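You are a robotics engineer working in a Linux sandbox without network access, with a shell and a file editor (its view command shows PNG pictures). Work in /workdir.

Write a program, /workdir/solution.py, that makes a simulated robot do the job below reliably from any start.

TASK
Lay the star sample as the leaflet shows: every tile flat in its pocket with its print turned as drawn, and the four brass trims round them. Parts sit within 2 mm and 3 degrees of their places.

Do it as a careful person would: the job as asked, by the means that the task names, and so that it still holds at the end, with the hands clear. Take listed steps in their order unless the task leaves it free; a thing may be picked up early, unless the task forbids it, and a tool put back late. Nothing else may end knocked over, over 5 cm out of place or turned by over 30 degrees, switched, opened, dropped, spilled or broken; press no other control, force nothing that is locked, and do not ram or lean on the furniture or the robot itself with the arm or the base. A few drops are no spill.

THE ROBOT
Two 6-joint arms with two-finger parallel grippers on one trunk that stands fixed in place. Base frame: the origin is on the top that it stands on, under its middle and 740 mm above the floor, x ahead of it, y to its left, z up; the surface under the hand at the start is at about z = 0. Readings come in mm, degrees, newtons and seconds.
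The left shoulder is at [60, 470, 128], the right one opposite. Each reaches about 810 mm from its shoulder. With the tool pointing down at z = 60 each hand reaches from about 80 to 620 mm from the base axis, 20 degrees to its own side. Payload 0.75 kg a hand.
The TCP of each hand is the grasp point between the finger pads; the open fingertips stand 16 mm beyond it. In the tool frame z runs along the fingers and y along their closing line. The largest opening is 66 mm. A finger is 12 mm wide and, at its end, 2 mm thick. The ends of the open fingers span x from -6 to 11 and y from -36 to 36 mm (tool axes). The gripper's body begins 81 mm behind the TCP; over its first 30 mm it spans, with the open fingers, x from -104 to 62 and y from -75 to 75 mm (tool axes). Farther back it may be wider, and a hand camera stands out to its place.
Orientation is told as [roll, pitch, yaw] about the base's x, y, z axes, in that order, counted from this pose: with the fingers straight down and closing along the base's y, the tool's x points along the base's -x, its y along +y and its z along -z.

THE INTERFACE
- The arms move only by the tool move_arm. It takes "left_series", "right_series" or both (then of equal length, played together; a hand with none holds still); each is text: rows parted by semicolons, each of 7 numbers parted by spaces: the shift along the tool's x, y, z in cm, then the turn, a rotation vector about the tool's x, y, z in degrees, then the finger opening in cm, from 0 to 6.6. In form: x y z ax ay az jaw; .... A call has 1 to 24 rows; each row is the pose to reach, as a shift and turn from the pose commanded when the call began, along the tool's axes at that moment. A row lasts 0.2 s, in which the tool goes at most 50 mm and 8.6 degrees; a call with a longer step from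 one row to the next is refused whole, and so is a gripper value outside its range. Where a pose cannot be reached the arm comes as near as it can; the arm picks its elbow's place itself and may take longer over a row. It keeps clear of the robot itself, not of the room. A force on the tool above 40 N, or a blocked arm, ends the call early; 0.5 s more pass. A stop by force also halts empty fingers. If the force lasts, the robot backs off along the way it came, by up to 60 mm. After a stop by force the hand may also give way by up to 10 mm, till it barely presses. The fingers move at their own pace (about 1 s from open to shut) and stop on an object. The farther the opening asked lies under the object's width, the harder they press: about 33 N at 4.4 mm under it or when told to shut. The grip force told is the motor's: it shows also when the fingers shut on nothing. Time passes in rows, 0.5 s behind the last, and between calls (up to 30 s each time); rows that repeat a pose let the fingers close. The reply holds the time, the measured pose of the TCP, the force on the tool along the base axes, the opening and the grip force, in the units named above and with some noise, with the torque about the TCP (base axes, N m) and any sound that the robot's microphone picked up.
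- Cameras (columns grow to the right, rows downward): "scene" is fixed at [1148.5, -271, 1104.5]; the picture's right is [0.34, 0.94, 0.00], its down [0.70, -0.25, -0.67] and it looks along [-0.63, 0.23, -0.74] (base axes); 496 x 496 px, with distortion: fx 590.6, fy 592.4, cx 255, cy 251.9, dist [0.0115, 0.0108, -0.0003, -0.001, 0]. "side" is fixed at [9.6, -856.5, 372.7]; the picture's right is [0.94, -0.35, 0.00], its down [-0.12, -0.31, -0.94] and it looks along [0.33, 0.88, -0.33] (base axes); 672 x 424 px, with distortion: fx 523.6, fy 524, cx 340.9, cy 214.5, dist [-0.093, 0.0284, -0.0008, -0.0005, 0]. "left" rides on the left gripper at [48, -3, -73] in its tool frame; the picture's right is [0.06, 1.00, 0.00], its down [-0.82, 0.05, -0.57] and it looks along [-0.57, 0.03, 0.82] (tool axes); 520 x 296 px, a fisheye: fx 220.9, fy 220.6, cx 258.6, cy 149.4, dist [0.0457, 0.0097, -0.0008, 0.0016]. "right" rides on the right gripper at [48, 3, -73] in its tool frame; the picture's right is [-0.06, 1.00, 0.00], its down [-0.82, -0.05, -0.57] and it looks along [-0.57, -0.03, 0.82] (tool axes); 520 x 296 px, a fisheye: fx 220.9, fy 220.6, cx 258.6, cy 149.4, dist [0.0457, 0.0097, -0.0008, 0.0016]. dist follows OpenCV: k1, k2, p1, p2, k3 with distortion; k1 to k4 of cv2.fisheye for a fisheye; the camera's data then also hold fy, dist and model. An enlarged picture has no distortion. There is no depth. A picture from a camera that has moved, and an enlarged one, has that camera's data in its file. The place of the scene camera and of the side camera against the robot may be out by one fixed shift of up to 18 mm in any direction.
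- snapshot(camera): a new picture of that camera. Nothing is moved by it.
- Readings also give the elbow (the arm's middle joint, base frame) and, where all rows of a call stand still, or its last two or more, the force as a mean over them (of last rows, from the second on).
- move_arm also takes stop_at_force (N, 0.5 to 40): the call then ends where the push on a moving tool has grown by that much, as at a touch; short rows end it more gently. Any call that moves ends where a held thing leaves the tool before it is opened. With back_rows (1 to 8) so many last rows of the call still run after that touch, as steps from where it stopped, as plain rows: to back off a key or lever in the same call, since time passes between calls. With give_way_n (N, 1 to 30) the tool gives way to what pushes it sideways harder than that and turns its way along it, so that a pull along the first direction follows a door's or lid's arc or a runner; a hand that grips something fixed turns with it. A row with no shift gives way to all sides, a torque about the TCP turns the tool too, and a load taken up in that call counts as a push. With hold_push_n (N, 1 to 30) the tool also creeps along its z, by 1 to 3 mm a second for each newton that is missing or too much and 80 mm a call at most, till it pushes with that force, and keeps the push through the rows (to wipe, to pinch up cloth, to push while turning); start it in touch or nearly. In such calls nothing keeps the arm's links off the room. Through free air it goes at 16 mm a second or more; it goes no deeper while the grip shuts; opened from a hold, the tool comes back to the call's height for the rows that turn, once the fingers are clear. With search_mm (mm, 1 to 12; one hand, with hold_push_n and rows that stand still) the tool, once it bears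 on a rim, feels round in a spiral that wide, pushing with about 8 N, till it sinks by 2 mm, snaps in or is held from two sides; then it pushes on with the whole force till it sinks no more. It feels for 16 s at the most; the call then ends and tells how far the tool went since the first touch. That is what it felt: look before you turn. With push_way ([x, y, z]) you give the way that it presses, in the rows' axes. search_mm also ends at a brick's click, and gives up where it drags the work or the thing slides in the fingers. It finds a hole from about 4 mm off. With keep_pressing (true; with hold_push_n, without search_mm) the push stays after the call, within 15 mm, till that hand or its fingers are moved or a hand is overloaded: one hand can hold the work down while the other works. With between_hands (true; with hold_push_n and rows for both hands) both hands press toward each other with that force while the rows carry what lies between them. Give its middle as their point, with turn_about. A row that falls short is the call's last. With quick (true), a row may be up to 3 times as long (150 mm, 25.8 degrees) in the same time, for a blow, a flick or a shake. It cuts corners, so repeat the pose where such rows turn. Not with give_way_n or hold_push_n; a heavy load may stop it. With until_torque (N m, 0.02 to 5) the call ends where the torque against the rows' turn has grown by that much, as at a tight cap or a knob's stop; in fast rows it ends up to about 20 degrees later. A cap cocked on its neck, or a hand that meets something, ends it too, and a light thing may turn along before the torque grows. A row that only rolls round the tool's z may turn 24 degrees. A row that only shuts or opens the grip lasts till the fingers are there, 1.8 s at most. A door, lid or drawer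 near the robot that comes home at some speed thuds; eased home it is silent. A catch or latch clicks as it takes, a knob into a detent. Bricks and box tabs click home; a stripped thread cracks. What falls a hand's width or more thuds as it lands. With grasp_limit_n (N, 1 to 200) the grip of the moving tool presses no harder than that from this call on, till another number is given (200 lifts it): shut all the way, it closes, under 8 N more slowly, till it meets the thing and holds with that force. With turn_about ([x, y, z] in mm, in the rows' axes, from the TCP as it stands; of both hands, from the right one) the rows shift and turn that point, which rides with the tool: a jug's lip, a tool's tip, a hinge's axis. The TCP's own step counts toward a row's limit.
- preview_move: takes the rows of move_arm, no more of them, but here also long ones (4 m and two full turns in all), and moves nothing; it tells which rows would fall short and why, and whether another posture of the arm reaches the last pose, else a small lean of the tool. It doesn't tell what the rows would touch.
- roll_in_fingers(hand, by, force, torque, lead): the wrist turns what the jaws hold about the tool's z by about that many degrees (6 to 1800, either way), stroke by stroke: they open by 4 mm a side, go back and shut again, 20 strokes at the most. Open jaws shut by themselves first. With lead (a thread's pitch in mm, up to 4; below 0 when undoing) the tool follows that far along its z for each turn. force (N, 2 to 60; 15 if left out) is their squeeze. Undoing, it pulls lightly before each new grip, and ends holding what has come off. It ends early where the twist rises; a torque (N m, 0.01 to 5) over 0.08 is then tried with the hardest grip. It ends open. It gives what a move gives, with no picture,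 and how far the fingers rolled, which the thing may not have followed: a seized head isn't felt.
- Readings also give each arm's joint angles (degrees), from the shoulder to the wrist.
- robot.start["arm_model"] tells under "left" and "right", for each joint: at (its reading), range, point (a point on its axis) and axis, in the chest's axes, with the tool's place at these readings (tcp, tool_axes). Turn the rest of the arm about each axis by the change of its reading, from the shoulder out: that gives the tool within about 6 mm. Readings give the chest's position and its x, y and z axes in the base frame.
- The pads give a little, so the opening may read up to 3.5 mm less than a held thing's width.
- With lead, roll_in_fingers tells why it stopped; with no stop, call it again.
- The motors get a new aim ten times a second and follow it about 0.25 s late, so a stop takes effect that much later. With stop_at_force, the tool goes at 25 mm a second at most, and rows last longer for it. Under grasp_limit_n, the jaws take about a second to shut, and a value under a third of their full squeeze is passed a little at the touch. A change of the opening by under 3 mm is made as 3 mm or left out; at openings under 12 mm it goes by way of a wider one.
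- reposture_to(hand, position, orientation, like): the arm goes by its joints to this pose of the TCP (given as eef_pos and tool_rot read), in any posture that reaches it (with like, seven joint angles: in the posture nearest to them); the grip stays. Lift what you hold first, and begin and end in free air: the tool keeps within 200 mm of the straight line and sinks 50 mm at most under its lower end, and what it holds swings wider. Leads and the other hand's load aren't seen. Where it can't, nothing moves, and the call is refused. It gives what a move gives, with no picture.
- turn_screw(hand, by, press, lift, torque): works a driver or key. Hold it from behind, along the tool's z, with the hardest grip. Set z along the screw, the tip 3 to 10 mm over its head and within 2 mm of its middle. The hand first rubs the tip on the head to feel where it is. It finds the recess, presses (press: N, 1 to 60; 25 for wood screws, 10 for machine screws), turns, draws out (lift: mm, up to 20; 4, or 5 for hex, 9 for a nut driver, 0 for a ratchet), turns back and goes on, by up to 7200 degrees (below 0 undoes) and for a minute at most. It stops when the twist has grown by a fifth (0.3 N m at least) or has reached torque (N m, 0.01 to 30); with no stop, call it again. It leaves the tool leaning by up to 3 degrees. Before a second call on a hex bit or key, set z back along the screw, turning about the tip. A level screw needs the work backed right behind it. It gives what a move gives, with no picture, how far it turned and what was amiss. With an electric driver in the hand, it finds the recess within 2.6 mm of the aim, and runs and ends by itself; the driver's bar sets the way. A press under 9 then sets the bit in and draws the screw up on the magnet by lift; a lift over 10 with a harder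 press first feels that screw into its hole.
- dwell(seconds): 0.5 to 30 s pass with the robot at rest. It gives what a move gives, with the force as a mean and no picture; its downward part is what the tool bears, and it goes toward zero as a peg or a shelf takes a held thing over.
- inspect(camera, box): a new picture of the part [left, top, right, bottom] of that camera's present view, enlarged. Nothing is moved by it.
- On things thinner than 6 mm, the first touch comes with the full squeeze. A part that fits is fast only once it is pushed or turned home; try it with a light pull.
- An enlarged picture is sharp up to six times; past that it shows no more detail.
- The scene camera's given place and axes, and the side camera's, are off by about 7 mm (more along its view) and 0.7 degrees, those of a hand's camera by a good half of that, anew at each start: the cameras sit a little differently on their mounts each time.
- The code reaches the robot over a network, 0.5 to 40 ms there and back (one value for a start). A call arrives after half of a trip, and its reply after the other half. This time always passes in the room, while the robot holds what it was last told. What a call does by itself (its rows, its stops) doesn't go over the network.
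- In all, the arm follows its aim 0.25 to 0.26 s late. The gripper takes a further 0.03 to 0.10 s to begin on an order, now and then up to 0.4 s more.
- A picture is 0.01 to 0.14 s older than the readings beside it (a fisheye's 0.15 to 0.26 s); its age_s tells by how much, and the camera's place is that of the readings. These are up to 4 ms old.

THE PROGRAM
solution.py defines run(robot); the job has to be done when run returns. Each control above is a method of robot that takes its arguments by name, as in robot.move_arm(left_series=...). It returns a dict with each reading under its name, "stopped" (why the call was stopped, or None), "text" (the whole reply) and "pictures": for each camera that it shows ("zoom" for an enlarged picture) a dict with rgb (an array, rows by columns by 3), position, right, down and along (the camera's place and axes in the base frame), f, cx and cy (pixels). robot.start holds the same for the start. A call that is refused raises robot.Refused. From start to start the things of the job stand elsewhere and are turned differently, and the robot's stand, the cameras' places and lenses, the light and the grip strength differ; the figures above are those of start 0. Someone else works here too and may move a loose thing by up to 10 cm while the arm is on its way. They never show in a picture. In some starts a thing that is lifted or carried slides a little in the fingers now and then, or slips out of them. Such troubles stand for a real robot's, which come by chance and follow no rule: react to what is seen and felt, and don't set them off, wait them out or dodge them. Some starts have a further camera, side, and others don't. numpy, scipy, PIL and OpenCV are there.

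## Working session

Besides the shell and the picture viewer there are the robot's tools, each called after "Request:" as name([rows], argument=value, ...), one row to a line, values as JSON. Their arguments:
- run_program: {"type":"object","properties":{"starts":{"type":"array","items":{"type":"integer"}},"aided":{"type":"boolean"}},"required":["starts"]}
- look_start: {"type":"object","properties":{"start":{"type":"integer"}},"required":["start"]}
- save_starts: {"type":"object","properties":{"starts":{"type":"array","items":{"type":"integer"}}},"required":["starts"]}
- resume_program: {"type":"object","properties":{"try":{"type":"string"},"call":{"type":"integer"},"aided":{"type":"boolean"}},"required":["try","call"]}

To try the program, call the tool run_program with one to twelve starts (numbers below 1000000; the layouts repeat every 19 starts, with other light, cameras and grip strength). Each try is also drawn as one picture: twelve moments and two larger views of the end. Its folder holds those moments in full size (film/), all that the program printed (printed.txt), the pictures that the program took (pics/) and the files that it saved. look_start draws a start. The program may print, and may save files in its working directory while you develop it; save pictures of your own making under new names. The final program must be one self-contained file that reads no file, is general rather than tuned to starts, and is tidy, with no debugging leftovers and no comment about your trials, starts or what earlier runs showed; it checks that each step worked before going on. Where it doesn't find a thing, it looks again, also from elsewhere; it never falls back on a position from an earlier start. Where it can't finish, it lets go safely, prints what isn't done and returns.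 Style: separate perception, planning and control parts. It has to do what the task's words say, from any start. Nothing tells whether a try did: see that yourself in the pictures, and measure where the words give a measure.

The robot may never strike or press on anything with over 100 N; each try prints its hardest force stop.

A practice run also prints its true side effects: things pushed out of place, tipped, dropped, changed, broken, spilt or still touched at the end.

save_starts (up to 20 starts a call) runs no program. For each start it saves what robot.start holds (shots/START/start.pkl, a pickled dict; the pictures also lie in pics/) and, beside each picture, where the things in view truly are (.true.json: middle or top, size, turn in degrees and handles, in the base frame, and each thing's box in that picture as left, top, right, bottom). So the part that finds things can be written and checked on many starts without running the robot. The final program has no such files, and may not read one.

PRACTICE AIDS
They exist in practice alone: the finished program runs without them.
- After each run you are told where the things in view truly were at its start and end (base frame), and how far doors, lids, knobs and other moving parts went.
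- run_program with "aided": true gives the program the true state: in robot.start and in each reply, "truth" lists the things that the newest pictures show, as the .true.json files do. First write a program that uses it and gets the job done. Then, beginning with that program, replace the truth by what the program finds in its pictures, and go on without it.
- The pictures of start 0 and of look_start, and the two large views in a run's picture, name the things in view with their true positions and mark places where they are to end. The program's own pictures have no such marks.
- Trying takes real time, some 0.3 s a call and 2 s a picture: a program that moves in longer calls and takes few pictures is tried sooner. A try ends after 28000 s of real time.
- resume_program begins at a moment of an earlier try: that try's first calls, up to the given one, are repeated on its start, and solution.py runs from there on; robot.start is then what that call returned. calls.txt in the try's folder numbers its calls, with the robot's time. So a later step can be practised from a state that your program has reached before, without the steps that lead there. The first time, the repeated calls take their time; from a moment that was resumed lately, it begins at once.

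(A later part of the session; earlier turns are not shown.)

View /workdir/view/a.png

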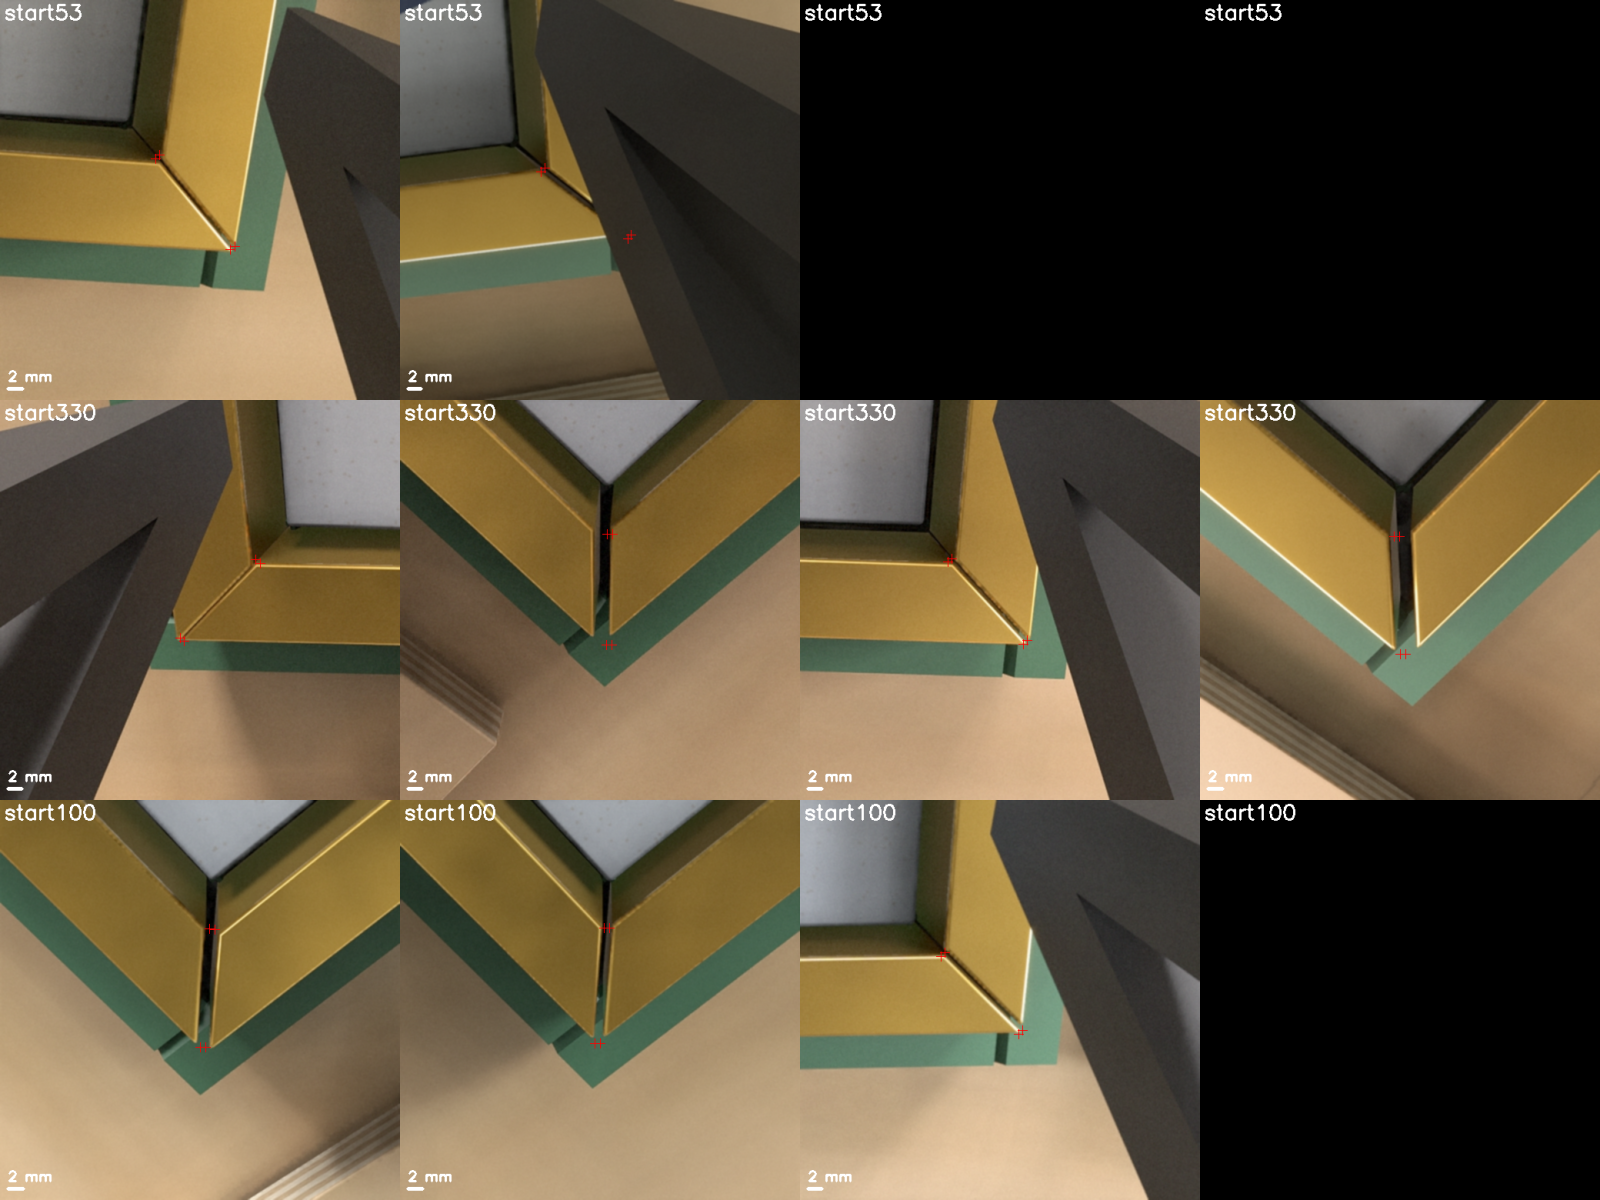

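```bash
cd /workdir; for r in runs/033_*; do cmp -s solution.py $r/solution.py || echo "differs: $r"; done; python3 -m py_compile solution.py && echo compiles; wc -l solution.py; grep -nE "pickle|open\(|truth|dbg|ENDS" solution.py; for r in runs/033_*; do echo "$(basename $r): slips $(grep -c 'left the tool' $r/printed.txt) | $(grep -v 'left the tool' $r/printed.txt | tr '\n' ';')"; done
```

```text
compiles
2015 solution.py
1231:        """Where the tool is believed to be in truth."""
033_start100: slips 0 | The sample is laid.;
033_start1000: slips 0 | Mishap: a point part is not where it was;The sample is laid.;
033_start2027: slips 3 | Mishap: a point part is not where it was;The sample is laid.;
033_start215: slips 4 | The sample is laid.;
033_start330: slips 0 | The sample is laid.;
033_start445: slips 1 | The sample is laid.;
033_start52: slips 0 | The sample is laid.;
033_start53: slips 0 | The sample is laid.;
033_start54: slips 0 | The sample is laid.;
033_start560: slips 0 | The sample is laid.;
033_start675: slips 3 | The sample is laid.;
033_start79: slips 1 | The sample is laid.;
```

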